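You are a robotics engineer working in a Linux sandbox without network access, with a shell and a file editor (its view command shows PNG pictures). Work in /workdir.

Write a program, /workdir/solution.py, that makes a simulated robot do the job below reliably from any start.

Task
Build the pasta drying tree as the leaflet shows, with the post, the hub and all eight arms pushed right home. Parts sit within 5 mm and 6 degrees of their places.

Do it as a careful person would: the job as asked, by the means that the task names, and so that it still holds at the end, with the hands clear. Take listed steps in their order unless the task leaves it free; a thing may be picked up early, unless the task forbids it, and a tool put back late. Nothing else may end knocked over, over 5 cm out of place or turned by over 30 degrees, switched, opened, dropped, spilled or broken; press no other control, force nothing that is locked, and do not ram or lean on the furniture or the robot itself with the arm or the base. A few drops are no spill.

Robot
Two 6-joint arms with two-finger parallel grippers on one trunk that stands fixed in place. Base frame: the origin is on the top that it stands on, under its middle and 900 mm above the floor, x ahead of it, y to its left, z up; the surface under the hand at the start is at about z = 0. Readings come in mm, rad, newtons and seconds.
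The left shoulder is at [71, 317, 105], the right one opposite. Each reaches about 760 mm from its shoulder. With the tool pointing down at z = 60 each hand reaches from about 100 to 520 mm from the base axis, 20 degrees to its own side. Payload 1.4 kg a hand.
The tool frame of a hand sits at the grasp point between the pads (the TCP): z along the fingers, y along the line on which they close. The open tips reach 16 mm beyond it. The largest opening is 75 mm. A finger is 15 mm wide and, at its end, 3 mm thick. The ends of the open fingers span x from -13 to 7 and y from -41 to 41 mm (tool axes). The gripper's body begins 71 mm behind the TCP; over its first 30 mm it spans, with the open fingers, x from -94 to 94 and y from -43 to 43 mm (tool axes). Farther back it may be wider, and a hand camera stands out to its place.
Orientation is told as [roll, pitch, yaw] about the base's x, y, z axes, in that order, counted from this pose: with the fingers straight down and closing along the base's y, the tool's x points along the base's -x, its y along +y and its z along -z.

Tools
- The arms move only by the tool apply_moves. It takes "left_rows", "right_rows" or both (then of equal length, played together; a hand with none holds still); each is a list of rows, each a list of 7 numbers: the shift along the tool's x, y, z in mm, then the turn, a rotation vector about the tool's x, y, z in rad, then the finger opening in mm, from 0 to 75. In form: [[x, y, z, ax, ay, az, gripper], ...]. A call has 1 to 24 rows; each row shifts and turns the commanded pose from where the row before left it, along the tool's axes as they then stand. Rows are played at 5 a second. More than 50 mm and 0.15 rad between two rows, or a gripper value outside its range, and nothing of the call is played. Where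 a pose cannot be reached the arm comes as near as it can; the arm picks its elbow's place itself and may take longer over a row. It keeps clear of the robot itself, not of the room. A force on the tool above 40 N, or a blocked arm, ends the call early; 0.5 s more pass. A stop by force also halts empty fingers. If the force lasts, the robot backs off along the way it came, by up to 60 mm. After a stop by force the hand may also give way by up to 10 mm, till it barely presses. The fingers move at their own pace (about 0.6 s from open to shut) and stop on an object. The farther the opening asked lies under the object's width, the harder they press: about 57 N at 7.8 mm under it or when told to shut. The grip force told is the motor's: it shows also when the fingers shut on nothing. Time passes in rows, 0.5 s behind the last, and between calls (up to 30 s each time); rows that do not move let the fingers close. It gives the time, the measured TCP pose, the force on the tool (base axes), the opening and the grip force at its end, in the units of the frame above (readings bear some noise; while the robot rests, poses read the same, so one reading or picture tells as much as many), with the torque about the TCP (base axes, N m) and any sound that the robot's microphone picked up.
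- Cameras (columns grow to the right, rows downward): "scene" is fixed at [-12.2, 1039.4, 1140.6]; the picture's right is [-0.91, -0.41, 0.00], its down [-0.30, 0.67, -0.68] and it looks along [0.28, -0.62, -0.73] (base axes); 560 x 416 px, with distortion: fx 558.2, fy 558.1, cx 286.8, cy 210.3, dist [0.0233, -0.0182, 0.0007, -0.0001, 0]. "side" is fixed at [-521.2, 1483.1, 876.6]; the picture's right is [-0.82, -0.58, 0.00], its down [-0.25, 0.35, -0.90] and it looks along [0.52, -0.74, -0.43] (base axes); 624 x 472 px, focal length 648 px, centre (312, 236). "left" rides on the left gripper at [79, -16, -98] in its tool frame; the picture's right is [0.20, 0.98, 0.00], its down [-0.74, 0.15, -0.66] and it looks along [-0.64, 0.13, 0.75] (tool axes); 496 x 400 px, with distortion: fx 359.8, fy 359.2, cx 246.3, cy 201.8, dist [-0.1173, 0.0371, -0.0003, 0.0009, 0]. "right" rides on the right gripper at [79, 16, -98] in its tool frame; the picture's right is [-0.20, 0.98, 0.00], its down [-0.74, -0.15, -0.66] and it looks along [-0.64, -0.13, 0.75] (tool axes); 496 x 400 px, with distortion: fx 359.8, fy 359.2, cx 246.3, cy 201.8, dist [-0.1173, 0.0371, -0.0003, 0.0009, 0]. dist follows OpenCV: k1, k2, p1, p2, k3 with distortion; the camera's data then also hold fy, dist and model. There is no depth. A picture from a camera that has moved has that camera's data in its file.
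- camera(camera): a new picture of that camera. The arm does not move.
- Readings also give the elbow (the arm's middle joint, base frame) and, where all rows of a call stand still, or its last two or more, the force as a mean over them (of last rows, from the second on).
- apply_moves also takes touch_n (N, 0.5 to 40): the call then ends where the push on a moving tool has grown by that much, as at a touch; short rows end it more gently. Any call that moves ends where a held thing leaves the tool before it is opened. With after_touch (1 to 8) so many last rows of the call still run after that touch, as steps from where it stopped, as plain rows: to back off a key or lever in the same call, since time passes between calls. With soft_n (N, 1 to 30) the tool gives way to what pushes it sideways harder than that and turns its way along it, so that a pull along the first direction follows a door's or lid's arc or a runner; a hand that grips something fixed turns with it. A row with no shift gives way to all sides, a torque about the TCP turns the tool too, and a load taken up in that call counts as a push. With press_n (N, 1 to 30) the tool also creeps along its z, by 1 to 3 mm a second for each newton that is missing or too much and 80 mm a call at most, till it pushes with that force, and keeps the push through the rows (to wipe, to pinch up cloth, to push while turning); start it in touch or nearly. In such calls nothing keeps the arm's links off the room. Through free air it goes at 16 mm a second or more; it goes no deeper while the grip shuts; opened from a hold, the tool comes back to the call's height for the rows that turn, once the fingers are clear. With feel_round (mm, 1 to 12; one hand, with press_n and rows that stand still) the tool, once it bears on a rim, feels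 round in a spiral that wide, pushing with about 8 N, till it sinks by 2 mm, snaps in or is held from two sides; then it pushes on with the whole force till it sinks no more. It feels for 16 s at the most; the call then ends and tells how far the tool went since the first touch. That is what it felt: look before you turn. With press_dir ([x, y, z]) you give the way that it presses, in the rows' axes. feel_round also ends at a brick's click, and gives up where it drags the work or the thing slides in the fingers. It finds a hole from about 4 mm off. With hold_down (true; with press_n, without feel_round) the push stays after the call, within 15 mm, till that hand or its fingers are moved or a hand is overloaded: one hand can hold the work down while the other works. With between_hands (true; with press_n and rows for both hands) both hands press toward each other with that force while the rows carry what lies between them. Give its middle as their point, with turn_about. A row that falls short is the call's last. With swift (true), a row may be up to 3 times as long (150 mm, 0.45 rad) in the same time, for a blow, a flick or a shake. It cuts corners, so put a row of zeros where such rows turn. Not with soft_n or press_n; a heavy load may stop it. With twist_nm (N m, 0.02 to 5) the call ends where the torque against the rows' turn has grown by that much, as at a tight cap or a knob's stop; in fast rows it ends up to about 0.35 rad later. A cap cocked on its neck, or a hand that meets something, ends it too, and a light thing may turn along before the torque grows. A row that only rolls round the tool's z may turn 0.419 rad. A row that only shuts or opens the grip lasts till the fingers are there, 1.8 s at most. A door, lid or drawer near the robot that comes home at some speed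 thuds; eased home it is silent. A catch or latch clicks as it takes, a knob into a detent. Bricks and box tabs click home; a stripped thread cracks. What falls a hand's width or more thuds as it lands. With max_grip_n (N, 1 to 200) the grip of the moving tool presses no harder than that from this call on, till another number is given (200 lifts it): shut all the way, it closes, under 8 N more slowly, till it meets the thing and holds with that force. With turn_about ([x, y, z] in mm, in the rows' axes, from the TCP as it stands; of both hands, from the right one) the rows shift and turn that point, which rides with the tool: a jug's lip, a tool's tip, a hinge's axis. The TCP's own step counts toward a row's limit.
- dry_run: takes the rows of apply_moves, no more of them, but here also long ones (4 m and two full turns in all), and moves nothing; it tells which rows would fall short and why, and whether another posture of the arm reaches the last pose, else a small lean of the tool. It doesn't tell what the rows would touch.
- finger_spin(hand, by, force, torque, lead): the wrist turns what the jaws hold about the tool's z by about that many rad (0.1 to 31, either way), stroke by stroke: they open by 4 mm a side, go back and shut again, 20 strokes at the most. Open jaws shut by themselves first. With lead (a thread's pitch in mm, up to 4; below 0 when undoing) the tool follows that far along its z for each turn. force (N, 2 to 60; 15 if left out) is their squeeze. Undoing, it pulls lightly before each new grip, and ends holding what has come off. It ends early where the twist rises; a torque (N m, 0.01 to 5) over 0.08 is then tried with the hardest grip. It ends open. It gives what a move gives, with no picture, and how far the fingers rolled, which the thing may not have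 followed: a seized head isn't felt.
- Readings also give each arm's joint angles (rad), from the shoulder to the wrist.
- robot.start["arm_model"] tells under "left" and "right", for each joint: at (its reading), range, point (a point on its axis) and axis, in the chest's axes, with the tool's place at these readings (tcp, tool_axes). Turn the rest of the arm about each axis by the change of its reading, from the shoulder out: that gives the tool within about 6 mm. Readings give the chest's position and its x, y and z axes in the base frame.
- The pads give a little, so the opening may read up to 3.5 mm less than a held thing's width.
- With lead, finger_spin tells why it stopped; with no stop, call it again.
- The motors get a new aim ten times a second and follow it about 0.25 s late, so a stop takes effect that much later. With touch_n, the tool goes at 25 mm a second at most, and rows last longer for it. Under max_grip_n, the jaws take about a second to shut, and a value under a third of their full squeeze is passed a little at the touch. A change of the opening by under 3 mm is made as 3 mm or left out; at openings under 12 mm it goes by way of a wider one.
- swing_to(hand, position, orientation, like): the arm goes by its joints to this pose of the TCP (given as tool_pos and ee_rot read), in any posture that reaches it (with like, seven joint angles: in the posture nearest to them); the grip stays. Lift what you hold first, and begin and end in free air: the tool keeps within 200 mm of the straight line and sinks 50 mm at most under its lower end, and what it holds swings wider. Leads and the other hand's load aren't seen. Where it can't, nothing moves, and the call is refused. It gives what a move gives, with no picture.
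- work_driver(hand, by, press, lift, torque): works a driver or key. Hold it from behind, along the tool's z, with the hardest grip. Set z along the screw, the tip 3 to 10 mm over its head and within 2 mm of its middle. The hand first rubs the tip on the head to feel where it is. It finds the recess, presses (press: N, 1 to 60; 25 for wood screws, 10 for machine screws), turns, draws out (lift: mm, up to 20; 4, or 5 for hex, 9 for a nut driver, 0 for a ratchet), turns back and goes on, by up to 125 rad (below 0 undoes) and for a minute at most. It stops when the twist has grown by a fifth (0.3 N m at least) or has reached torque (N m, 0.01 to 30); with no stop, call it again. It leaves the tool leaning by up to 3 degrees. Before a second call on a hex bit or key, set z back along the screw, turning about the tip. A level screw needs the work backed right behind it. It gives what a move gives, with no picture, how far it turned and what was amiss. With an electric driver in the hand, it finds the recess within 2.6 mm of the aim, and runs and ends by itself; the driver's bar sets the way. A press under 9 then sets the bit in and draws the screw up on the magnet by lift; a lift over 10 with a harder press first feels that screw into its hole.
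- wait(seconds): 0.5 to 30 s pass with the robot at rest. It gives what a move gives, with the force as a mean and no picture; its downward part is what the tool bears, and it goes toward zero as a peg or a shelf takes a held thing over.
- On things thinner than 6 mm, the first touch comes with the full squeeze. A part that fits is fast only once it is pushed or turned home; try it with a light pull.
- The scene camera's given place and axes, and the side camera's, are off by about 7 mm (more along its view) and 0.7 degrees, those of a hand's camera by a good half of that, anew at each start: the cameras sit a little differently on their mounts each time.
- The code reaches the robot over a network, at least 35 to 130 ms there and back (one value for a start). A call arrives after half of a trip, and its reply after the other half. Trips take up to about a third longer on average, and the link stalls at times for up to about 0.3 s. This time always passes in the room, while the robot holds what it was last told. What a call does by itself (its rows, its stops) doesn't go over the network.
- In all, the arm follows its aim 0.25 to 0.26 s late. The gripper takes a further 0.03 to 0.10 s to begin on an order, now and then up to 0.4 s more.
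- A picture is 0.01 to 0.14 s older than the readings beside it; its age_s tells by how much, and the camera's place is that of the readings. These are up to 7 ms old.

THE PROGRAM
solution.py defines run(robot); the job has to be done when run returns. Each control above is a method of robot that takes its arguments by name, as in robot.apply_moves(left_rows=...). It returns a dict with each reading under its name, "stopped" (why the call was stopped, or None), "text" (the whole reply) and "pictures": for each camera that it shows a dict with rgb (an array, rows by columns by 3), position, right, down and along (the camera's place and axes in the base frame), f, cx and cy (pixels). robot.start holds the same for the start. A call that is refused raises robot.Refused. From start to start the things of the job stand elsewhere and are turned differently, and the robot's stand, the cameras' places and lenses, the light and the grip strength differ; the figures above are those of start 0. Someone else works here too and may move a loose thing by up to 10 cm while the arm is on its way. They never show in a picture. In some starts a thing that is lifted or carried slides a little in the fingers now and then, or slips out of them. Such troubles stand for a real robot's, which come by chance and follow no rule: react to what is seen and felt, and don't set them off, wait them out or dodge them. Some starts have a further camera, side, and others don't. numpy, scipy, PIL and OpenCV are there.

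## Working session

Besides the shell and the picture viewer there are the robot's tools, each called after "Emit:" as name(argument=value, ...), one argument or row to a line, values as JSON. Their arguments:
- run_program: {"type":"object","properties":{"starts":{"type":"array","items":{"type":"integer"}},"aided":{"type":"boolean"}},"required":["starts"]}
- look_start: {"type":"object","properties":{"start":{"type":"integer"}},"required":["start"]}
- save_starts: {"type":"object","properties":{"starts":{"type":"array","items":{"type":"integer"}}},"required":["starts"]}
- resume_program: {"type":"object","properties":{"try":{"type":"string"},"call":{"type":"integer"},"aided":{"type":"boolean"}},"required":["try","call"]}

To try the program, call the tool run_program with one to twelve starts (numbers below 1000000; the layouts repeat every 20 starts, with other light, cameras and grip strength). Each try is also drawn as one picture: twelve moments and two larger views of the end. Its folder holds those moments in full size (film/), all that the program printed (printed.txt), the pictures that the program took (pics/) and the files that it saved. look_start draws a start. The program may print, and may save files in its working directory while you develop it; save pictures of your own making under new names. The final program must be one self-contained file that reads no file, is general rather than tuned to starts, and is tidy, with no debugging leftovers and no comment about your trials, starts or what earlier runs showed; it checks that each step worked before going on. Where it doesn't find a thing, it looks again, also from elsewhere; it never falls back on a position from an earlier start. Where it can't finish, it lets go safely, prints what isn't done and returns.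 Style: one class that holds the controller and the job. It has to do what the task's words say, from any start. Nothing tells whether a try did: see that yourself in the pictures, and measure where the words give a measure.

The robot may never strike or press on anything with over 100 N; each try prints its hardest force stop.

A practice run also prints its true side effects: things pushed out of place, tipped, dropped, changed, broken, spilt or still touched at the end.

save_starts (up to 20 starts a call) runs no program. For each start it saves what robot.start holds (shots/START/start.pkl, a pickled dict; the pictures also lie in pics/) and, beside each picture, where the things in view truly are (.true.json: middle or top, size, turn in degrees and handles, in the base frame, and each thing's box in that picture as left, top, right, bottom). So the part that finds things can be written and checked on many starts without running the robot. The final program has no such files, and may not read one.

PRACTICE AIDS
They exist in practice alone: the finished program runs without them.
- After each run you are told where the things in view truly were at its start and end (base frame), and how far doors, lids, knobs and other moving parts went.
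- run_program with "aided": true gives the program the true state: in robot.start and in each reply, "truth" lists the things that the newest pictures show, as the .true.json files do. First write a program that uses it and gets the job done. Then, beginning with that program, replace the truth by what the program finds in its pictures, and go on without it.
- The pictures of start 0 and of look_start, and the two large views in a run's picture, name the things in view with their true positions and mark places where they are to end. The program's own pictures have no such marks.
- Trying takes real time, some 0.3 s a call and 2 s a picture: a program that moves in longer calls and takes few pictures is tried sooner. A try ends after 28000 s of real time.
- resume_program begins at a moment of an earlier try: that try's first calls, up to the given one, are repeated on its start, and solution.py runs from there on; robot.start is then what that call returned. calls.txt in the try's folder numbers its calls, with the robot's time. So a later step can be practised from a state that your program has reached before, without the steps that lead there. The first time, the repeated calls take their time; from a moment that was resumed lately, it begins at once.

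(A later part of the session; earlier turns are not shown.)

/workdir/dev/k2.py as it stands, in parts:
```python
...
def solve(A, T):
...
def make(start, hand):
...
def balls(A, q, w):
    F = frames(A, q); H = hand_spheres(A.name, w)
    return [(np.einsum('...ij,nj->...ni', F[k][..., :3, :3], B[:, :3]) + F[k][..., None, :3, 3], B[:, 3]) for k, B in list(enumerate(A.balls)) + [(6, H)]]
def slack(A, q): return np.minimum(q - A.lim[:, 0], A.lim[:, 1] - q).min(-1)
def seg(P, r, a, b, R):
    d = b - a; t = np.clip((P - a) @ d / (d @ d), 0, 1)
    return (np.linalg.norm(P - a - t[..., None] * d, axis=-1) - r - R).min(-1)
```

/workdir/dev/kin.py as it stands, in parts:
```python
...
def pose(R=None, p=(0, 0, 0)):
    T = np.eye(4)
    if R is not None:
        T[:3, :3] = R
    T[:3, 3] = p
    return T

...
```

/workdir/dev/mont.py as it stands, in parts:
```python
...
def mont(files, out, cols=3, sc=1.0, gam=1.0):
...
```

View /workdir/start0/pics/000_scene.png

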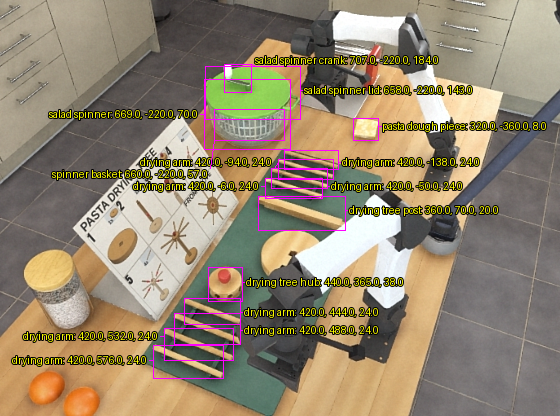

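```bash
cd /workdir; ls runs/004_start1 runs/004_start1/pics | head -80; ls tmp; cat runs/004_start1/calls.txt | head -70; cat shots/0/pics/*scene.true.json | head -120
```

```text
runs/004_start1:
calls.txt
film
film.png
log.pkl
pics
printed.txt
solution.py

runs/004_start1/pics:
000_left.json
000_left.png
000_right.json
000_right.png
000_scene.json
000_scene.png
000_side.json
000_side.png
002_left.json
002_left.png
004_left.json
004_left.png
007_left.json
007_left.png
009_left.json
009_left.png
011_left.json
011_left.png
015_left.json
015_left.png
017_left.json
017_left.png
024_left.json
024_left.png
026_left.json
026_left.png
029_left.json
029_left.png
030_scene.json
030_scene.png
031_side.json
031_side.png
005_start1.pkl
005_start1b.pkl
005_start9.pkl
005_start9b.pkl
m.png
m0.png
m1.png
m12.png
m18.png
m6.png
o9.txt
z.png
z2.png
1 2.2 s apply_moves
2 2.3 s camera
3 4.1 s apply_moves
4 4.2 s camera
5 6.2 s apply_moves
6 6.3 s camera
7 8.7 s apply_moves
8 8.8 s camera
9 10.4 s apply_moves
10 10.4 s camera
11 12.1 s apply_moves
12 14.2 s apply_moves
13 14.3 s camera
14 15.7 s apply_moves
15 15.8 s camera
16 16.6 s apply_moves
17 17.4 s apply_moves
18 18.2 s apply_moves
19 19.0 s apply_moves
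20 20.4 s apply_moves
21 20.4 s camera
22 21.9 s apply_moves
23 21.9 s camera
24 23.3 s apply_moves
25 23.4 s camera
26 23.5 s camera
27 23.6 s camera
28 23.7 s dry_run
{"time_s": 0.0, "things": [{"name": "drying tree post", "centre": [360.0, 70.0, 20.0], "size": [24.0, 24.0, 260.0], "yaw": -90.0, "tilt": 90, "foot_top_z": [8.0, 32.0], "box": [258, 196, 345, 230]}, {"name": "drying tree hub", "centre": [440.0, 365.0, 38.0], "size": [78.0, 78.0, 60.0], "yaw": -90.0, "tilt": 0, "foot_top_z": [8.0, 68.0], "box": [208, 267, 242, 301]}, {"name": "drying arm", "centre": [420.0, 444.0, 24.0], "size": [12.0, 12.0, 170.0], "yaw": -90.0, "tilt": 90, "foot_top_z": [17.0, 31.0], "box": [184, 298, 240, 324]}, {"name": "drying arm", "centre": [420.0, 488.0, 24.0], "size": [12.0, 12.0, 170.0], "yaw": -90.0, "tilt": 90, "foot_top_z": [17.0, 31.0], "box": [174, 313, 240, 344]}, {"name": "drying arm", "centre": [420.0, 532.0, 24.0], "size": [12.0, 12.0, 170.0], "yaw": -90.0, "tilt": 90, "foot_top_z": [17.0, 31.0], "box": [164, 328, 233, 360]}, {"name": "drying arm", "centre": [420.0, 576.0, 24.0], "size": [12.0, 12.0, 170.0], "yaw": -90.0, "tilt": 90, "foot_top_z": [17.0, 31.0], "box": [153, 345, 223, 378]}, {"name": "drying arm", "centre": [420.0, -6.0, 24.0], "size": [12.0, 12.0, 170.0], "yaw": -90.0, "tilt": 90, "foot_top_z": [17.0, 31.0], "box": [265, 178, 322, 198]}, {"name": "drying arm", "centre": [420.0, -50.0, 24.0], "size": [12.0, 12.0, 170.0], "yaw": -90.0, "tilt": 90, "foot_top_z": [17.0, 31.0], "box": [271, 168, 327, 188]}, {"name": "drying arm", "centre": [420.0, -94.0, 24.0], "size": [12.0, 12.0, 170.0], "yaw": -90.0, "tilt": 90, "foot_top_z": [17.0, 31.0], "box": [278, 159, 333, 179]}, {"name": "drying arm", "centre": [420.0, -138.0, 24.0], "size": [12.0, 12.0, 170.0], "yaw":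 -90.0, "tilt": 90, "foot_top_z": [17.0, 31.0], "box": [284, 150, 338, 169]}, {"name": "pasta dough piece", "centre": [320.0, -360.0, 8.0], "size": [85.0, 70.0, 16.0], "yaw": 100.0, "tilt": 0, "foot_top_z": [0.0, 16.0], "box": [353, 118, 378, 140]}, {"name": "salad spinner lid", "centre": [658.0, -220.0, 143.0], "handles": [[506.0, -220.0, 143.0]], "moves": "turns", "axis": [0.0, 1.0, 0.0], "pivot": [798.0, -220.0, 142.0], "now": -0.0, "shut_open": [0.0, 100.0], "box": [205, 66, 300, 119]}, {"name": "spinner basket", "centre": [660.0, -220.0, 57.0], "moves": "turns", "axis": [0.0, 0.0, 1.0], "pivot": [660.0, -220.0, 20.0], "now": 0.0, "shut_open": [0.0, 360.0], "box": [214, 109, 284, 140]}, {"name": "salad spinner", "centre": [669.0, -220.0, 70.0], "size": [256.0, 273.0, 140.0], "yaw": -90.0, "tilt": 0, "foot_top_z": [0.0, 140.0], "box": [204, 79, 290, 149]}, {"name": "bean cup", "centre": [289.0, 799.0, 35.0], "size": [109.0, 64.0, 70.0], "yaw": 120.0, "tilt": 0, "foot_top_z": [0.0, 70.0]}, {"name": "salad spinner crank", "centre": [707.0, -220.0, 184.0], "handles": [[725.0, -220.0, 197.0]], "moves": "turns", "axis": [0.0, 0.0, -1.0], "pivot": [660.0, -220.0, 149.0], "now": 0.0, "shut_open": [0.0, 360.0], "box": [224, 64, 251, 92]}]}
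```

```bash
cd /workdir; cat dev/an2.py dev/an3.py dev/an4.py dev/st1.py dev/mont.py
```

```text
import sys; sys.path.insert(0,'/workdir/dev')
from fit import *
import pickle
from scipy.optimize import least_squares
np.set_printoptions(suppress=True,precision=2,linewidth=190)
def torques(A,q):
    F=A.frames(q); T=F[5]@A.T0
    ms=[(1,1.24,(A.pt[1]+A.pt[2])/2),(2,0.85,A.pt[2]*.5+A.pt[3]*.5),(3,0.46,A.pt[4]*.7+A.pt[3]*.3),(4,0.35,A.pt[5]+[0,0,25]),(5,0.65,tf(A.T0,[-38,0,-85]))]
    tau=np.zeros(6)
    for l,m,c in ms:
        c=tf(F[l],c)
        for i in range(l+1):
            tau[i]+=np.cross((c-tf(F[i],A.pt[i]))/1000,[0,0,-9.81*m])@(F[i][:3,:3]@A.ax[i])
    return tau
if __name__=='__main__':
  for run in sys.argv[1:]:
    start,world,out=pickle.load(open(f'tmp/{run}.pkl','rb'))
    for h in ('left','right'):
        A=Arm(start,h); D=[o for o in out if o['h']==h]
        pq=None
        for o in D:
            o['q'],_=A.ik(o['C0']@inv(CAMT[h]),o['q'],margin=-1)
            o['tau']=torques(A,o['q']); o['dir']=np.sign(o['q']-pq) if pq is not None else np.zeros(6); pq=o['q']
            o['W']=np.linalg.cholesky(np.linalg.inv(o['cov']*0.3+np.diag([.2,.2,.2,.0007,.0007,.0007])**2)).T
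        def model(p,o,use):
            q=o['q']+p[:6]
            if 'g' in use: q=q+p[12:18]*o['tau']
            if 'b' in use: q=q+p[18:24]*o['dir']
            if 's' in use: q=q+p[24:30]*np.tanh(o['tau']/0.05)
            if 'k' in use: q=q+p[30:36]*(o['q']-A.q0)
            if 'e' in use: q=q+p[42:48]*np.sin(o['q'])+p[48:54]*np.cos(o['q'])
            T=A.fk(q)@CAMT[h]@twist(p[6:12])
            if 'B' in use: T=twist(p[36:42])@T
            return T
        def err(p,o,use):
            E=inv(o['C'])@model(p,o,use); return np.r_[E[:3,3],rotvec(E[:3,:3])]
        sig=np.r_[[.04]*6,[4]*3,[.007]*3,[.02]*6,[.02]*6,[.02]*6,[.02]*6,[3]*3,[.01]*3,[.02]*12]
        for use in ('','g','gb','gs','gk','ge','gB','gbs','gbsk','gbskB'):
            f=lambda x:np.r_[np.concatenate([o['W']@err(x*sig,o,use) for o in D]),x]
            s=least_squares(f,np.zeros(len(sig)),loss='soft_l1',f_scale=2,max_nfev=8); p=s.x*sig
            E=np.array([err(p,o,use) for o in D])*[1,1,1,57.3,57.3,57.3]
            print(run,h,use,'cost %.0f'%s.cost,'rms',np.sqrt((E**2).mean(0)))
            if use in('gbsk',): 
                print('  off',np.degrees(p[:6]),'mount',p[6:9],np.degrees(p[9:12]),'\n  g',np.degrees(p[12:18]),'b',np.degrees(p[18:24]),'\n  s',np.degrees(p[24:30]),'k%',100*p[30:36])
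import sys; sys.path.insert(0,'/workdir/dev')
import fit
from fit import *
import pickle
np.set_printoptions(suppress=True,precision=2,linewidth=190)
P0=dict(fR=80,fb=1.5,fh=26,pw=12,ps=110,pl=130,tw=8,pb=.4,rr=6,rl=85,rb=1,rz=0,hR=39,hh=32,hb=1.5,kR=14,k0=40,k1=60,kb=3,kb0=2)
def shapes(p):
    g=type('o',(),p)
    def rnd(R,z0,z1,b0,b1):
        return [(R-b0,z0),(R-.293*b0,z0+.293*b0),(R,z0+b0),(R,z1-b1),(R-.293*b1,z1-.293*b1),(R-b1,z1)]
    return {'foot':[('wood',lathe(rnd(g.fR,0,g.fh,g.fb,g.fb),96))],
     'post':[('wood',bar(g.pw,-g.ps,g.ps,g.pb)),('wood',bar(g.tw,-g.pl,-g.ps,g.pb)),('wood',bar(g.tw,g.ps,g.pl,g.pb))],
     'rod':[('wood',lathe([(g.rr-g.rb,-g.rl),(g.rr,g.rb-g.rl),(g.rr,g.rl-g.rb),(g.rr-g.rb,g.rl)],24)+[-g.rz,0,0])],
     'hub':[('wood',lathe(rnd(g.hR,0,g.hh,g.hb,g.hb))),('red',lathe(rnd(g.kR,g.k0,g.k1,g.kb0,g.kb),32)),('skip',lathe([(11,32),(11,42)],16))]}
keys=list(P0); p=dict(P0)
runs={r:pickle.load(open(f'tmp/{r}.pkl','rb')) for r in sys.argv[1:]}
bias={(r,h):0. for r in runs for h in('left','right')}; bk=list(bias)
hubd={r:np.zeros(2) for r in runs}; rk=list(runs)
nG=len(keys)+len(bk)+2*len(rk)
for it in range(4):
    S=shapes(p); dS=[shapes({**p,k:p[k]+.01}) for k in keys]; fit.SHAPES.update(S)
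    HH=np.eye(nG)*1e-3; gg=np.zeros(nG); allr=[]
    for r,(start,world,out) in runs.items():
        for o in out:
            h=o['h']; cam=Cam(o['pic']); bl=[tf(inv(CAMT[h]),V) for V in finger_solids(75)]
            C=o['C']; obs=measure(cam,[(n,inv(C)@T) for n,T in world],bl,3)
            P=[];N=[];c=[];G=[]
            for i,kind,Pl,nr,cc,_ in obs:
                if not len(Pl): continue
                name,T=world[i]
                V=np.vstack([v for k,v in S[name] if k==kind]); j=np.linalg.norm(Pl[:,None]-V[None],axis=2).argmin(1)
                Pw=tf(T,Pl); r0=(cam.project(Pw,C)*nr).sum(1); g=np.zeros((len(Pl),nG))
                for m,d in enumerate(dS):
                    dv=np.vstack([v for k,v in d[name] if k==kind])[j]-V[j]
                    if np.abs(dv).max()>0: g[:,m]=((cam.project(tf(T,Pl+dv),C)*nr).sum(1)-r0)/.01
                g[:,len(keys)+bk.index((r,h))]=1
                if name=='hub':
                    for a in range(2): g[:,len(keys)+len(bk)+2*rk.index(r)+a]=((cam.project(Pw+np.eye(3)[a]*.01,C)*nr).sum(1)-r0)/.01
                P.append(Pw);N.append(nr);c.append(cc-bias[r,h]);G.append(g)
            P,N,c,G=np.vstack(P),np.vstack(N),np.concatenate(c),np.vstack(G)
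            for k in range(3):
                res=lambda v:(cam.project(P,C@twist(v))*N).sum(1)-c
                e=res(np.zeros(6)); J=np.array([(res(np.eye(6)[k]*1e-4)-e)/1e-4 for k in range(6)]).T
                w=1/(1+(e/.6)**2)**2/2
                H=J.T@(J*w[:,None])+np.eye(6)*1e-4; d=-np.linalg.solve(H,J.T@(w*e)); C=C@twist(d)
            o['C']=C; o['cov']=np.linalg.inv(H); e=e+J@d; allr.append(e)
            B=G.T@(J*w[:,None]); HH+=G.T@(G*w[:,None])-B@np.linalg.solve(H,B.T); gg+=G.T@(w*e)
    HH[0,0]+=1e6
    d=-np.linalg.solve(HH,gg)
    for m,k in enumerate(keys): p[k]+=d[m]
    for m,k in enumerate(bk): bias[k]+=d[len(keys)+m]
    for m,r in enumerate(rk):
        dd=d[len(keys)+len(bk)+2*m:][:2]; hubd[r]+=dd
        for n,T in runs[r][1]:
            if n=='hub': T[:2,3]+=dd
    print(np.median(np.abs(np.concatenate(allr))),{k:round(float(v),2) for k,v in p.items()},np.array(list(bias.values())),hubd)
for r in runs: pickle.dump(runs[r],open(f'tmp/{r}b.pkl','wb'))
import sys; sys.path.insert(0,'/workdir/dev')
from an2 import *
def adj(T):
    R,p=T[:3,:3],T[:3,3]; K=np.cross(np.eye(3),p)
    return np.block([[R,K@R],[np.zeros((3,3)),R]])
for run in sys.argv[1:]:
    start,world,out=pickle.load(open(f'tmp/{run}.pkl','rb'))
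    for h in ('left','right'):
        A=Arm(start,h); D=[o for o in out if o['h']==h]; pq=None
        for o in D:
            o['q'],_=A.ik(o['C0']@inv(CAMT[h]),o['q'],margin=-1)
            o['tau']=torques(A,o['q']); o['dir']=np.sign(o['q']-pq) if pq is not None else np.zeros(6); pq=o['q']
            o['W']=np.linalg.cholesky(np.linalg.inv(o['cov']*0.2+np.diag([.15,.15,.15,.0005,.0005,.0005])**2)).T
        basis={'o':lambda o:np.ones(6),'g':lambda o:o['tau'],'b':lambda o:o['dir'],'s':lambda o:np.tanh(o['tau']/.05),'k':lambda o:o['q']-A.q0,'e':lambda o:np.sin(o['q']),'f':lambda o:np.cos(o['q'])}
        for use in ('o','og','ob','os','ok','oef','oB','oL','ogs','ogsb','ogsB','ogsL','ogsbkefBL'):
            us=[u for u in use if u in basis]; n=6*len(us)
            sig=np.r_[[.04]*n,[3]*3,[.007]*3,([4]*3+[.02]*3)*('B' in use),([1.5]*3+[.01]*3)*5*('L' in use)]; p=sig*0
            for it in range(5):
                H=np.diag(1/sig**2); g=p/sig**2; Es=[]; chi=[]
                for o in D:
                    Bq=np.hstack([np.diag(basis[u](o)) for u in us]); q=o['q']+Bq@p[:n]
                    F=A.frames(q); T,J=A.jac(q); C=T@CAMT[h]@twist(p[n:n+6])
                    J[:3]+=np.cross(J[3:].T,C[:3,3]-T[:3,3]).T; J=np.vstack([C[:3,:3].T@J[:3],C[:3,:3].T@J[3:]])
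                    X=[]
                    if 'B' in use: X.append(adj(inv(C)@pose(None,A.pt[0])))
                    if 'L' in use: X+=[adj(inv(C)@F[i]@pose(None,A.pt[i+1])) for i in range(5)]
                    M=np.hstack([J@Bq,np.eye(6)]+X)
                    E=inv(o['C'])@C; e=np.r_[E[:3,3],rotvec(E[:3,:3])]
                    if X: e=e+np.hstack(X)@p[n+6:]
                    r=o['W']@e; w=1/(1+r@r/30) if it>1 else 1
                    M=o['W']@M; H=H+w*M.T@M; g=g+w*M.T@r; chi.append(r@r)
                    Es.append((adj(CAMT[h])@e)*[1,1,1,57.3,57.3,57.3])
                p=p-np.linalg.solve(H,g)
            print(run,h,use,'chi %.1f'%np.median(chi),'rms at tcp',np.sqrt((np.array(Es)**2).mean(0)))
            if use in ('ogsb','ogsB'):
                for k,u in enumerate(us): print('      ',u,np.degrees(p[6*k:6*k+6]),end='')
                print('\n       mount,base',p[n:]*np.tile([1,1,1,57.3,57.3,57.3],len(p[n:])//6))
import sys; sys.path.insert(0,'/workdir/dev')
from k2 import *
import pickle
np.set_printoptions(suppress=True,precision=1,linewidth=190)
s=pickle.load(open('shots/0/start.pkl','rb'))
AR={h:make(s,h) for h in ('left','right')}
for h,A in AR.items(): print(np.degrees(A.lim).T,np.degrees(A.q0),[L[:3,3] for L in A.links], (frames(A,A.q0)[6]-read_pose(s,h))[:3,3])
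Z=272
def grasp(u,a,phi):
    # tool rotation for rod direction u (towards inner tip) = cos a x + sin a z ; phi=0: tool points down-ish
    v=np.cross([0,0,-1.],u); v/=np.linalg.norm(v); y=rot(u*phi)@v; n=np.cross(u,y)
    R=np.c_[np.cos(a)*u-np.sin(a)*n,y,np.sin(a)*u+np.cos(a)*n]
    return R
for tree in [(325,170),(325,270),(275,270),(380,60)]:
  c=np.array([*tree,Z],float)
  for h,A in AR.items():
    print(tree,h)
    for psi in range(0,360,15):
        o=np.array([np.cos(np.radians(psi)),np.sin(np.radians(psi)),0]); txt=''
        for a in (-45,-30,-15,0,15,30,135,150,165,180,195):
            C=[(phi,d) for phi in range(-180,180,15) for d in (55,85,120,150)]
            T=np.array([[pose(grasp(-o,np.radians(a),np.radians(phi)),c+o*(18+d+b)) for b in (0,45)] for phi,d in C])
            q=solve(A,T); ok=slack(A,q).min(1)>0.1
            if ok.any():
                B=balls(A,q[ok],12); P=np.concatenate([b[0] for b in B],-2); r=np.concatenate([b[1] for b in B])
                cl=np.minimum(seg(P,r,c*[1,1,0],c+[0,0,30],14),seg(P,r,c-[0,0,1],c,41)+6)
                for k in range(1,8): cl=np.minimum(cl,seg(P,r,c,c+190*rot([0,0,k*np.pi/4])@o,6))
                n=len(B[4][1]); cl=np.minimum(cl,seg(P[...,:-n,:],r[:-n],c,c+235*o,6))
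                U=np.concatenate([B[0][0],B[1][0]],-2); ru=np.r_[B[0][1],B[1][1]]
                cl=np.minimum(cl,(np.linalg.norm(B[4][0][...,None,:]-U[...,None,:,:],axis=-1)-B[4][1][:,None]-ru).min((-1,-2)))
                good=np.array(C)[ok][cl.min(1)>12]
                if len(good): txt+=' a%d:%d'%(a,len(good))
        if txt: print('   ',psi,txt)
import sys, cv2, numpy as np, glob, os
def mont(files, out, cols=3, sc=1.0, gam=1.0):
    ims=[]
    for f in files:
        im=cv2.imread(f) if isinstance(f,str) else f
        if gam!=1: im=(255*(im/255.)**gam).astype(np.uint8)
        if sc!=1: im=cv2.resize(im,None,fx=sc,fy=sc,interpolation=cv2.INTER_CUBIC if sc>1 else cv2.INTER_AREA)
        im=im.copy()
        if isinstance(f,str): cv2.putText(im,os.path.basename(f)[:-4],(3,14),0,0.5,(255,255,0),1)
        ims.append(im)
    H=max(i.shape[0] for i in ims); W=max(i.shape[1] for i in ims)
    rows=(len(ims)+cols-1)//cols
    M=np.zeros((rows*H,cols*W,3),np.uint8)
    for k,i in enumerate(ims): M[k//cols*H:k//cols*H+i.shape[0],k%cols*W:k%cols*W+i.shape[1]]=i
    cv2.imwrite(out,M)
if __name__=='__main__':
    run=glob.glob(f'/workdir/runs/{int(sys.argv[1]):03d}_*')[0]
    cols=int(sys.argv[2]); sc=float(sys.argv[3])
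    fs=[]
    for a in sys.argv[4:]:
        fs+=sorted(glob.glob(f'{run}/pics/{int(a):03d}_*.png')) if a.isdigit() else sorted(glob.glob(f'{run}/{a}'))
    mont(fs,'/workdir/tmp/m.png',cols,sc)
```

```bash
cd /workdir; python3 dev/mont.py 4 4 0.9 2 4 7 9 11 15 17 24 26 29 'pics/000_left.png' 'pics/000_right.png'
```

```text
(no output)
```

View /workdir/tmp/m.png

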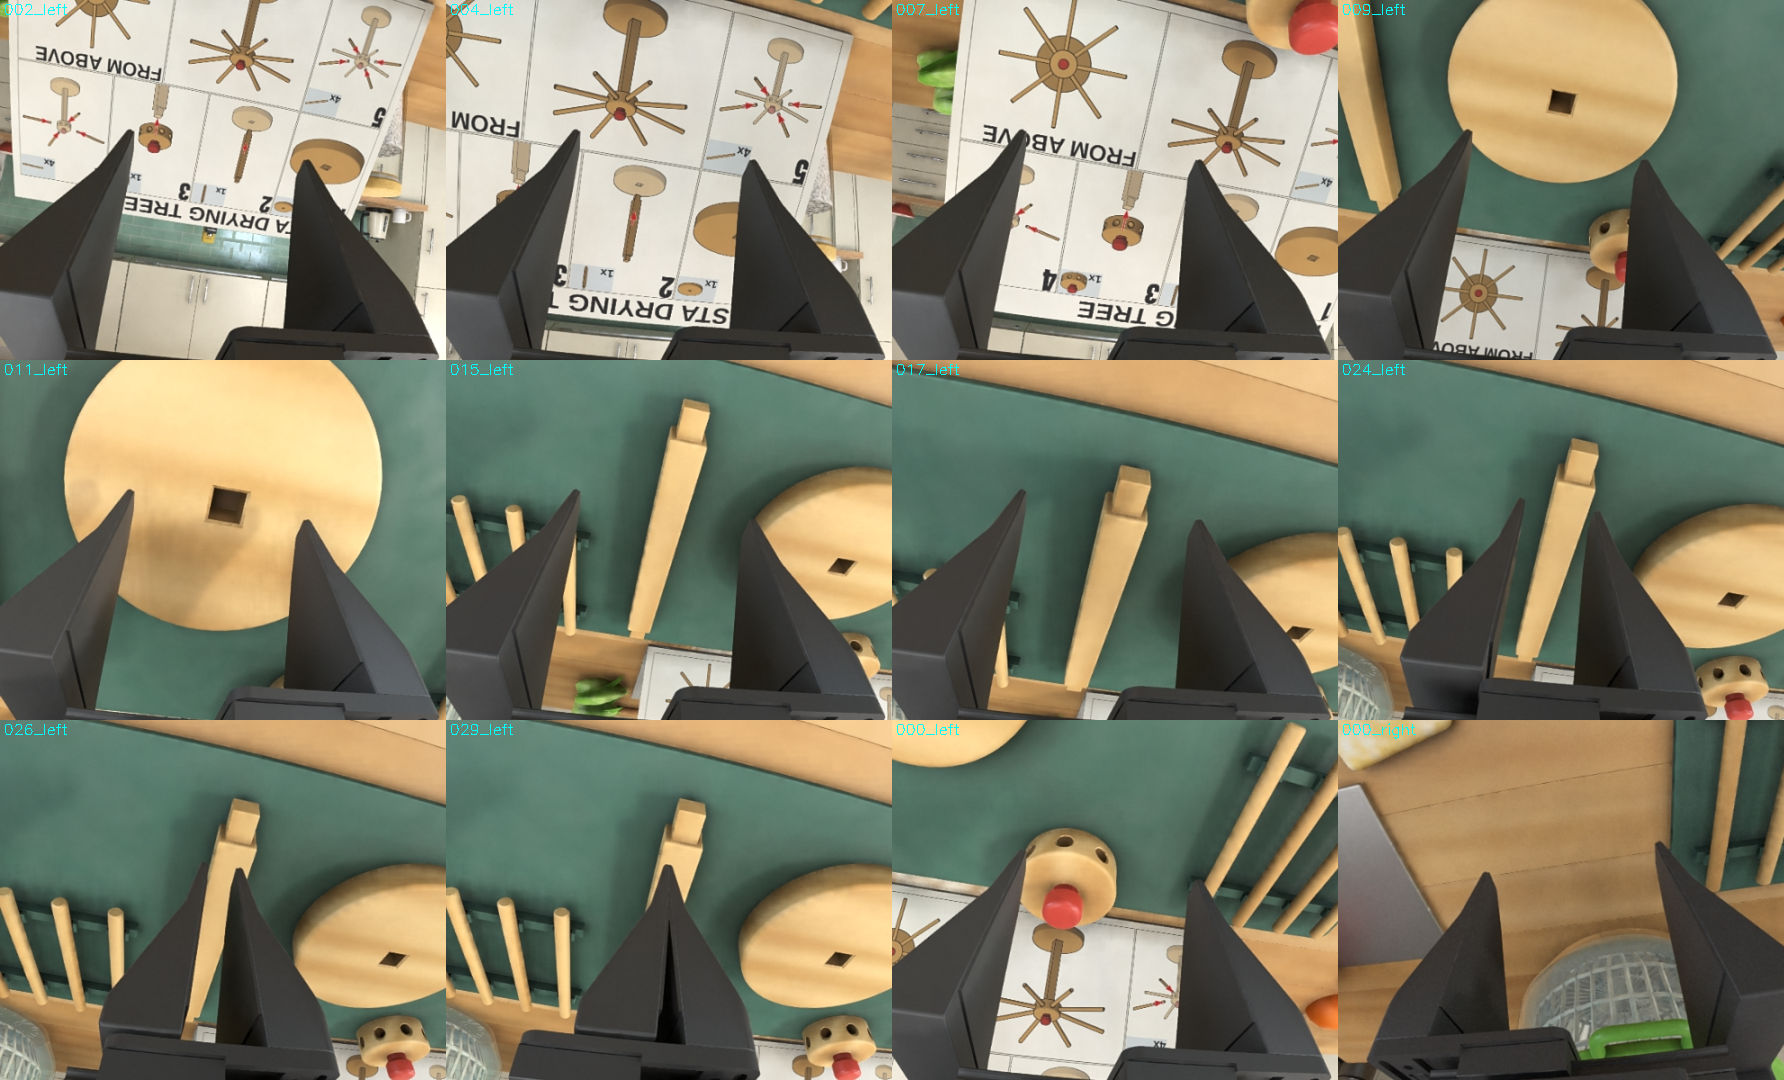

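```bash
cd /workdir; cat > dev/st2.py <<'EOF'
import sys; sys.path.insert(0,'/workdir/dev')
from k2 import *
import pickle
np.set_printoptions(suppress=True,precision=1,linewidth=190)
s=pickle.load(open('shots/0/start.pkl','rb'))
AR={h:make(s,h) for h in ('left','right')}
Z=272
def grasp(u,a,phi):
    v=np.cross([0,0,-1.],u); v/=np.linalg.norm(v); y=rot(u*phi)@v; n=np.cross(u,y)
    return np.c_[np.cos(a)*u-np.sin(a)*n,y,np.sin(a)*u+np.cos(a)*n]
d=float(sys.argv[1]); others=range(1,8) if sys.argv[2]=='all' else (2,4,6)
for tree in eval(sys.argv[3]):
  c=np.array([*tree,Z],float)
  for h,A in AR.items():
    print(tree,h)
    for psi in (range(15,166,15) if h=='left' else range(195,346,15)):
        o=np.array([np.cos(np.radians(psi)),np.sin(np.radians(psi)),0]); txt=''
        for a in (-15,0,10,20,135,150,165):
            C=np.arange(-120,121,5)
            T=np.array([[pose(grasp(-o,np.radians(a),np.radians(phi)),c+o*(18+d+b)) for b in (0,45)] for phi in C])
            q=solve(A,T); ok=slack(A,q).min(1)>0.1
            if ok.any():
                B=balls(A,q[ok],20); P=np.concatenate([b[0] for b in B],-2); r=np.concatenate([b[1] for b in B])
                cl=np.minimum(seg(P,r,c*[1,1,0],c+[0,0,30],14),seg(P,r,c-[0,0,1],c,41)+6)
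                for k in others: cl=np.minimum(cl,seg(P,r,c,c+190*rot([0,0,k*np.pi/4])@o,6))
                n=len(B[4][1]); cl=np.minimum(cl,seg(P[...,:-n,:],r[:-n],c,c+235*o,6))
                U=np.concatenate([B[0][0],B[1][0]],-2); ru=np.r_[B[0][1],B[1][1]]
                cl=np.minimum(cl,(np.linalg.norm(B[4][0][...,None,:]-U[...,None,:,:],axis=-1)-B[4][1][:,None]-ru).min((-1,-2)))
                cl=cl.min(1); good=C[ok][cl>6]
                if len(good): txt+='  a%d:[%d,%d]c%d'%(a,good.min(),good.max(),cl.max())
        if txt: print('   ',psi,txt)
EOF
export OMP_NUM_THREADS=1; python3 dev/st2.py 50 all "[(325,220),(275,270),(325,270),(420,180),(375,230)]"
```

```text
(325, 220) left
    30   a-15:[35,35]c7
    45   a-15:[25,35]c13  a0:[40,40]c8
    60   a-15:[25,35]c13  a0:[35,40]c11  a10:[45,45]c8
    75   a-15:[25,35]c13  a0:[30,40]c15  a10:[35,45]c15  a20:[45,50]c12
    90   a-15:[30,35]c10  a0:[30,40]c15  a10:[30,45]c18  a20:[35,50]c19
    105   a0:[30,40]c15  a10:[30,45]c18  a20:[30,50]c22
    120   a20:[30,50]c22
(325, 220) right
    195   a20:[50,50]c8
    300   a10:[-45,-35]c15  a20:[-50,-35]c19
    315   a10:[-45,-40]c10  a20:[-50,-40]c15
(275, 270) left
    60   a-15:[25,35]c13
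    75   a-15:[25,35]c13  a0:[35,40]c8
    90   a-15:[30,35]c10  a0:[35,40]c10
    105   a-15:[35,35]c7  a0:[35,40]c11  a10:[45,45]c8
    120   a0:[40,40]c8  a10:[45,45]c8
(275, 270) right
    195   a10:[40,45]c12  a20:[35,50]c19
    300   a20:[-50,-45]c12
    315   a10:[-45,-45]c8  a20:[-50,-40]c13
(325, 270) left
    45   a-15:[25,35]c10
    60   a-15:[25,35]c13  a0:[40,40]c8
    75   a-15:[25,35]c13  a0:[35,40]c11  a10:[40,45]c12
    90   a-15:[25,35]c13  a0:[30,40]c15  a10:[35,45]c15  a20:[45,50]c12
    105   a-15:[30,35]c10  a0:[30,40]c15  a10:[30,45]c18  a20:[35,50]c19
    120   a0:[30,40]c15  a10:[30,45]c18  a20:[35,50]c19
    135   a20:[35,40]c19
(325, 270) right
    195   a20:[45,50]c12
    300   a10:[-45,-45]c8  a20:[-50,-35]c16
    315   a20:[-50,-50]c8
(420, 180) left
    45   a-15:[30,35]c10
    60   a-15:[25,35]c13  a0:[35,40]c11  a10:[40,45]c12  a20:[50,50]c8
    75   a-15:[25,35]c13  a0:[30,40]c15  a10:[30,45]c18  a20:[35,50]c19
    90   a-15:[30,35]c10  a0:[25,40]c18  a10:[25,45]c21  a20:[30,50]c22
    105   a0:[25,40]c18  a10:[25,45]c21  a20:[20,50]c25
(420, 180) right
    285   a20:[-50,-40]c16
    300   a10:[-45,-40]c8  a20:[-50,-40]c16
(375, 230) left
    30   a-15:[35,35]c7
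    45   a-15:[30,35]c10
    60   a-15:[25,35]c13  a0:[35,40]c11  a10:[45,45]c8
    75   a-15:[25,35]c13  a0:[30,40]c15  a10:[35,45]c15  a20:[40,50]c16
    90   a-15:[25,35]c13  a0:[25,40]c18  a10:[30,45]c18  a20:[35,50]c19
    105   a-15:[35,35]c7  a0:[25,40]c18  a10:[25,45]c21  a20:[25,50]c23
    120   a10:[25,45]c21  a20:[25,50]c23
(375, 230) right
    300   a10:[-45,-40]c8  a20:[-50,-35]c16
    315   a20:[-50,-50]c8
```

```bash
cd /workdir; export OMP_NUM_THREADS=1; python3 dev/st2.py 50 all "[(325,170),(325,120),(325,60),(400,60),(275,160)]"; echo d85;  python3 dev/st2.py 85 all "[(325,220),(275,270),(325,270),(325,170)]"
```

```text
(325, 170) left
    30   a-15:[25,35]c13
    45   a-15:[25,35]c13  a0:[35,40]c11  a10:[45,45]c8
    60   a-15:[25,35]c13  a0:[30,40]c15  a10:[35,45]c15  a20:[45,50]c12
    75   a-15:[25,35]c13  a0:[30,40]c15  a10:[30,45]c18  a20:[35,50]c19
    90   a-15:[35,35]c7  a0:[30,40]c15  a10:[30,45]c18  a20:[30,50]c22
    105   a10:[30,45]c18  a20:[25,50]c23
(325, 170) right
    300   a0:[-40,-35]c11  a10:[-45,-30]c18  a20:[-50,-30]c22
    315   a0:[-40,-35]c11  a10:[-45,-35]c15  a20:[-50,-40]c16
    330   a0:[-40,-40]c7  a10:[-45,-45]c8  a20:[-50,-45]c10
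(325, 120) left
    15   a-15:[30,35]c10
    30   a-15:[25,35]c13  a0:[40,40]c8
    45   a-15:[25,35]c13  a0:[30,40]c15  a10:[40,45]c12  a20:[50,50]c8
    60   a-15:[25,35]c13  a0:[30,40]c15  a10:[30,45]c18  a20:[35,50]c19
    75   a-15:[30,35]c10  a0:[25,40]c18  a10:[30,45]c18  a20:[30,50]c22
    90   a0:[30,40]c15  a10:[25,45]c21  a20:[25,50]c23
(325, 120) right
    285   a20:[-50,-50]c8
    300   a0:[-40,-30]c15  a10:[-45,-30]c18  a20:[-50,-25]c23
    315   a-15:[-35,-35]c7  a0:[-40,-35]c11  a10:[-45,-35]c15  a20:[-50,-35]c19
    330   a-15:[-35,-35]c7  a0:[-40,-40]c8  a10:[-45,-45]c8  a20:[-50,-50]c8
(325, 60) left
    15   a-15:[30,35]c10
    30   a-15:[25,35]c13  a0:[35,40]c11  a10:[45,45]c8
    45   a-15:[25,35]c13  a0:[30,40]c15  a10:[35,45]c15  a20:[40,50]c16
    60   a-15:[25,35]c13  a0:[25,40]c18  a10:[30,45]c18  a20:[30,50]c22
    75   a-15:[35,35]c7  a0:[25,40]c18  a10:[25,45]c21  a20:[25,50]c23
    90   a20:[20,50]c25
(325, 60) right
    285   a10:[-45,-40]c12  a20:[-50,-20]c25
    300   a-15:[-35,-35]c7  a0:[-40,-30]c15  a10:[-45,-25]c21  a20:[-50,-25]c23
    315   a-15:[-35,-30]c10  a0:[-40,-30]c15  a10:[-45,-30]c18  a20:[-50,-35]c19
    330   a-15:[-35,-30]c10  a0:[-40,-35]c11  a10:[-45,-40]c12  a20:[-50,-45]c12
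    345   a-15:[-35,-35]c7
(400, 60) left
    30   a-15:[35,35]c7
    45   a-15:[30,35]c10  a0:[35,40]c11  a10:[40,45]c12  a20:[50,50]c8
    60   a-15:[30,35]c10  a0:[30,40]c15  a10:[30,45]c18  a20:[35,50]c19
    75   a-15:[30,35]c10  a0:[25,40]c18  a10:[25,45]c21  a20:[25,50]c23
    90   a10:[25,45]c21  a20:[20,50]c25
(400, 60) right
    285   a0:[-40,-30]c15  a10:[-45,-25]c21  a20:[-50,-25]c23
    300   a-15:[-35,-35]c7  a0:[-40,-30]c15  a10:[-45,-30]c18  a20:[-50,-30]c22
    315   a-15:[-35,-35]c7  a0:[-40,-40]c8  a10:[-45,-40]c12  a20:[-50,-45]c12
(275, 160) left
    30   a-15:[25,35]c13  a0:[40,40]c8
    45   a-15:[25,35]c13  a0:[35,40]c11  a10:[45,45]c8
    60   a-15:[25,35]c13  a0:[30,40]c15  a10:[35,45]c15  a20:[45,50]c12
    75   a-15:[30,35]c10  a0:[30,40]c15  a10:[35,45]c15  a20:[40,50]c16
    90   a0:[30,40]c15  a10:[35,45]c15  a20:[35,50]c19
    105   a20:[35,50]c19
(275, 160) right
    195   a20:[40,50]c16
    300   a10:[-45,-30]c18  a20:[-50,-25]c23
    315   a-15:[-35,-35]c7  a0:[-40,-35]c11  a10:[-45,-30]c18  a20:[-50,-30]c22
    330   a-15:[-35,-35]c7  a0:[-40,-40]c8  a10:[-45,-40]c12  a20:[-50,-45]c12
    345   a10:[-45,-45]c8  a20:[-50,-50]c8
d85
(325, 220) left
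    30   a-15:[40,50]c10
    45   a-15:[25,50]c23  a0:[45,55]c20
    60   a-15:[25,50]c23  a0:[35,55]c25  a10:[45,60]c19  a20:[65,80]c16
    75   a-15:[25,50]c23  a0:[30,55]c33  a10:[40,60]c31  a20:[50,80]c27
    90   a-15:[25,50]c23  a0:[30,55]c34  a10:[35,60]c35  a20:[40,80]c37
    105   a-15:[35,50]c22  a0:[30,55]c34  a10:[30,60]c39  a20:[35,80]c40
    120   a10:[35,60]c35  a20:[35,80]c40
(325, 220) right
    195   a10:[50,60]c19  a20:[40,115]c37
    210   a20:[70,110]c16
    225   a20:[100,105]c16
    270   a20:[-80,-75]c16
    285   a20:[-110,-60]c18
    300   a0:[-55,-40]c25  a10:[-60,-35]c35  a20:[-115,-30]c43
    315   a-15:[-50,-40]c12  a0:[-55,-40]c23  a10:[-60,-40]c30  a20:[-115,-40]c35
    330   a-15:[-50,-45]c9  a0:[-55,-45]c13  a10:[-120,-50]c15  a20:[-120,-50]c22
    345   a20:[-80,-70]c16
(275, 270) left
    60   a-15:[25,50]c23  a0:[45,55]c13
    75   a-15:[30,50]c20  a0:[55,55]c6
    90   a-15:[30,50]c20  a0:[50,55]c6
    105   a-15:[35,50]c22  a0:[35,55]c24  a10:[50,50]c8
    120   a0:[45,55]c20
(275, 270) right
    195   a0:[45,55]c20  a10:[40,60]c31  a20:[35,115]c40
    210   a20:[65,110]c16
    225   a20:[100,105]c16
    270   a20:[-80,-80]c14
    285   a20:[-110,-65]c16
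    300   a10:[-60,-45]c26  a20:[-115,-30]c43
    315   a-15:[-50,-45]c8  a0:[-55,-40]c20  a10:[-60,-35]c27  a20:[-120,-35]c36
    330   a-15:[-50,-50]c8  a0:[-55,-50]c13  a10:[-120,-45]c16  a20:[-120,-50]c22
    345   a10:[-120,-120]c6  a20:[-115,-70]c16
(325, 270) left
    45   a-15:[30,50]c17  a0:[55,55]c6
    60   a-15:[25,50]c23  a0:[40,55]c20  a10:[60,60]c8
    75   a-15:[25,50]c23  a0:[35,55]c24  a10:[45,60]c18  a20:[60,80]c15
    90   a-15:[25,50]c23  a0:[30,55]c34  a10:[40,60]c31  a20:[50,80]c27
    105   a-15:[30,50]c23  a0:[30,55]c34  a10:[35,60]c35  a20:[40,80]c37
    120   a0:[30,55]c34  a10:[35,60]c35  a20:[40,80]c37
    135   a10:[40,45]c31  a20:[45,80]c32
(325, 270) right
    195   a10:[50,60]c19  a20:[35,115]c40
    210   a20:[70,110]c16
    225   a20:[100,105]c16
    270   a20:[-110,-75]c16
    285   a20:[-115,-60]c18
    300   a0:[-55,-40]c20  a10:[-60,-40]c31  a20:[-115,-35]c37
    315   a-15:[-50,-50]c7  a0:[-55,-45]c13  a10:[-120,-40]c19  a20:[-120,-35]c27
    330   a10:[-120,-60]c8  a20:[-120,-60]c18
    345   a10:[-120,-120]c6  a20:[-110,-110]c13
(325, 170) left
    15   a-15:[50,50]c7
    30   a-15:[30,50]c23  a0:[50,55]c13
    45   a-15:[25,50]c23  a0:[40,55]c25  a10:[50,60]c19  a20:[70,80]c16
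    60   a-15:[25,50]c23  a0:[30,55]c34  a10:[40,60]c31  a20:[50,80]c27
    75   a-15:[25,50]c23  a0:[30,55]c34  a10:[35,60]c35  a20:[40,80]c37
    90   a-15:[30,50]c23  a0:[30,55]c34  a10:[30,60]c39  a20:[35,80]c40
    105   a0:[30,55]c34  a10:[30,60]c39  a20:[30,80]c43
    120   a20:[65,80]c16
(325, 170) right
    195   a10:[60,60]c8  a20:[45,110]c32
    210   a20:[100,110]c16
    225   a20:[100,100]c14
    270   a20:[-80,-75]c16
    285   a10:[-60,-60]c8  a20:[-110,-50]c27
    300   a-15:[-50,-45]c12  a0:[-55,-35]c30  a10:[-60,-30]c39  a20:[-110,-30]c43
    315   a-15:[-50,-40]c17  a0:[-55,-40]c25  a10:[-60,-40]c31  a20:[-115,-40]c37
    330   a-15:[-50,-40]c17  a0:[-55,-40]c20  a10:[-60,-40]c25  a20:[-115,-45]c27
    345   a-15:[-50,-45]c9  a0:[-55,-55]c6  a10:[-60,-60]c8  a20:[-80,-65]c16
```

```bash
cd /workdir; cat > dev/st3.py <<'EOF'
import sys; sys.path.insert(0,'/workdir/dev')
from k2 import *
import pickle
np.set_printoptions(suppress=True,precision=0,linewidth=190)
s=pickle.load(open('shots/0/start.pkl','rb'))
AR={h:make(s,h) for h in ('left','right')}
for A in AR.values(): A.lim[2,0]=np.radians(12)
Z=272
def grasp(u,a,phi):
    v=np.cross([0,0,-1.],u); v/=np.linalg.norm(v); y=rot(u*phi)@v; n=np.cross(u,y)
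    return np.c_[np.cos(a)*u-np.sin(a)*n,y,np.sin(a)*u+np.cos(a)*n]
d=float(sys.argv[1]); others=range(1,8); a=float(sys.argv[2])
C=np.arange(-80,81,3)
def margin(h,c,psi):
    A=AR[h]; o=np.array([np.cos(np.radians(psi)),np.sin(np.radians(psi)),0])
    T=np.array([[pose(grasp(-o,np.radians(a),np.radians(phi)),c+o*(18+d+b)) for b in (0,45)] for phi in C])
    q=solve(A,T); sl=np.degrees(slack(A,q).min(1)); ok=sl>0
    if not ok.any(): return -9,0,q[0,0]
    B=balls(A,q[ok],20); P=np.concatenate([b[0] for b in B],-2); r=np.concatenate([b[1] for b in B])
    cl=np.minimum(seg(P,r,c*[1,1,0],c+[0,0,30],14),seg(P,r,c-[0,0,1],c,41)+6)
    for k in others: cl=np.minimum(cl,seg(P,r,c,c+190*rot([0,0,k*np.pi/4])@o,6))
    U=np.concatenate([B[0][0],B[1][0]],-2); ru=np.r_[B[0][1],B[1][1]]
    cl=np.minimum(cl,(np.linalg.norm(B[4][0][...,None,:]-U[...,None,:,:],axis=-1)-B[4][1][:,None]-ru).min((-1,-2)))
    m=np.minimum(cl.min(1),sl[ok]); k=m.argmax()
    return m[k],C[ok][k],q[ok][k,0]
for y in range(290,60,-40):
    txt=''
    for x in range(275,460,35):
        c=np.array([x,y,Z],float); best=max((min(margin('left',c,p)[0],margin('right',c,p+180)[0]),p) for p in range(90,136,4))
        txt+=' (%d,%d) %3.0f@%3d'%(x,y,*best)
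    print(txt)
c=np.array([350,220,Z],float)
for p in (110,116): 
    for h,k in (('left',0),('right',180)): m,phi,q=margin(h,c,p+k); print(p,h,m,phi,np.degrees(q))
EOF
export OMP_NUM_THREADS=1; python3 dev/st3.py 55 20; python3 dev/st3.py 55 12;  python3 dev/st3.py 55 28
```

```text
 (275,290)   4@114 (310,290)  13@126 (345,290)  11@122 (380,290)   9@114 (415,290)   6@106 (450,290)   4@102
 (275,250)   3@110 (310,250)  14@126 (345,250)  15@122 (380,250)  14@118 (415,250)  11@114 (450,250)   8@106
 (275,210)   5@114 (310,210)  12@118 (345,210)  13@118 (380,210)  13@114 (415,210)  14@114 (450,210)  13@110
 (275,170)   6@110 (310,170)   8@110 (345,170)  10@110 (380,170)  12@110 (415,170)  14@110 (450,170)  14@110
 (275,130)   3@106 (310,130)   6@106 (345,130)   9@106 (380,130)  10@106 (415,130)  12@106 (450,130)  12@106
 (275,90)   1@ 98 (310,90)   4@ 98 (345,90)   6@102 (380,90)   9@102 (415,90)  10@ 98 (450,90)  11@ 98
110 left 19.23169502280117 40 [  19. -122.   97.   75.  -19.  -91.]
110 right 7.840104242327598 -53 [ 53. -74.  65.  44.  -7. 109.]
116 left 18.932246298373183 40 [  14. -126.   99.   75.  -12.  -99.]
116 right 12.083349874855188 -47 [ 50. -68.  52.  55.   2. 106.]
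 (275,290)   6@122 (310,290)   9@122 (345,290)   7@118 (380,290)   4@114 (415,290)   0@106 (450,290)  -8@102
 (275,250)   5@118 (310,250)  10@122 (345,250)  10@122 (380,250)  10@118 (415,250)   7@110 (450,250)   4@106
 (275,210)   4@118 (310,210)   6@118 (345,210)   8@114 (380,210)  10@114 (415,210)  10@114 (450,210)   8@106
 (275,170)   2@110 (310,170)   5@110 (345,170)   7@110 (380,170)   8@110 (415,170)   9@110 (450,170)  10@110
 (275,130)  -8@102 (310,130)   0@102 (345,130)   3@102 (380,130)   5@106 (415,130)   7@106 (450,130)   9@102
 (275,90)  -9@134 (310,90)  -4@ 98 (345,90)   2@ 98 (380,90)   4@ 98 (415,90)   7@ 98 (450,90)   8@ 98
110 left 17.580283965846498 37 [  11. -120.   92.   80.   -7.  -97.]
110 right 5.0997600256477575 -50 [ 56. -70.  55.  56. -16. 113.]
116 left 12.299606404089669 34 [   7. -120.   90.   84.   -1. -106.]
116 right 9.814890998654324 -47 [ 53. -66.  47.  61.  -8. 108.]
 (275,290)  -9@134 (310,290)  12@122 (345,290)  15@122 (380,290)  14@118 (415,290)  11@110 (450,290)  10@106
 (275,250)   5@102 (310,250)  14@122 (345,250)  18@126 (380,250)  17@122 (415,250)  15@114 (450,250)  14@110
 (275,210)   9@102 (310,210)  17@122 (345,210)  16@118 (380,210)  17@118 (415,210)  17@114 (450,210)  17@114
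 (275,170)  10@ 94 (310,170)  14@114 (345,170)  14@114 (380,170)  14@110 (415,170)  16@110 (450,170)  17@110
 (275,130)  10@ 90 (310,130)  11@106 (345,130)  12@106 (380,130)  14@106 (415,130)  15@106 (450,130)  15@106
 (275,90)  10@ 94 (310,90)  10@ 94 (345,90)  12@102 (380,90)  12@102 (415,90)  14@102 (450,90)  14@102
110 left 21.212223587878718 43 [  26. -123.  101.   71.  -32.  -85.]
110 right 11.110720222756207 -56 [ 50. -76.  72.  34.   2. 106.]
116 left 21.212223587878817 43 [  22. -128.  104.   70.  -25.  -93.]
116 right 14.418821290332724 -50 [ 47. -70.  60.  45.  11. 104.]
```

```bash
cd /workdir; cat > tmp/f1.py <<'EOF'
import sys; sys.path.insert(0,'/workdir/dev')
import cv2,numpy as np
from mont import mont
fs=['runs/004_start1/pics/011_left.png','runs/004_start1/pics/024_left.png','runs/004_start1/pics/029_left.png','shots/3/pics/'+sorted(__import__('os').listdir('shots/3/pics'))[-5]]
import glob
fs[3]=glob.glob('shots/3/pics/*right.png')[0]
mont([cv2.imread(f)[90:] for f in fs],'tmp/m.png',2,1.9,0.55)
EOF
python3 tmp/f1.py
```

```text
(no output)
```

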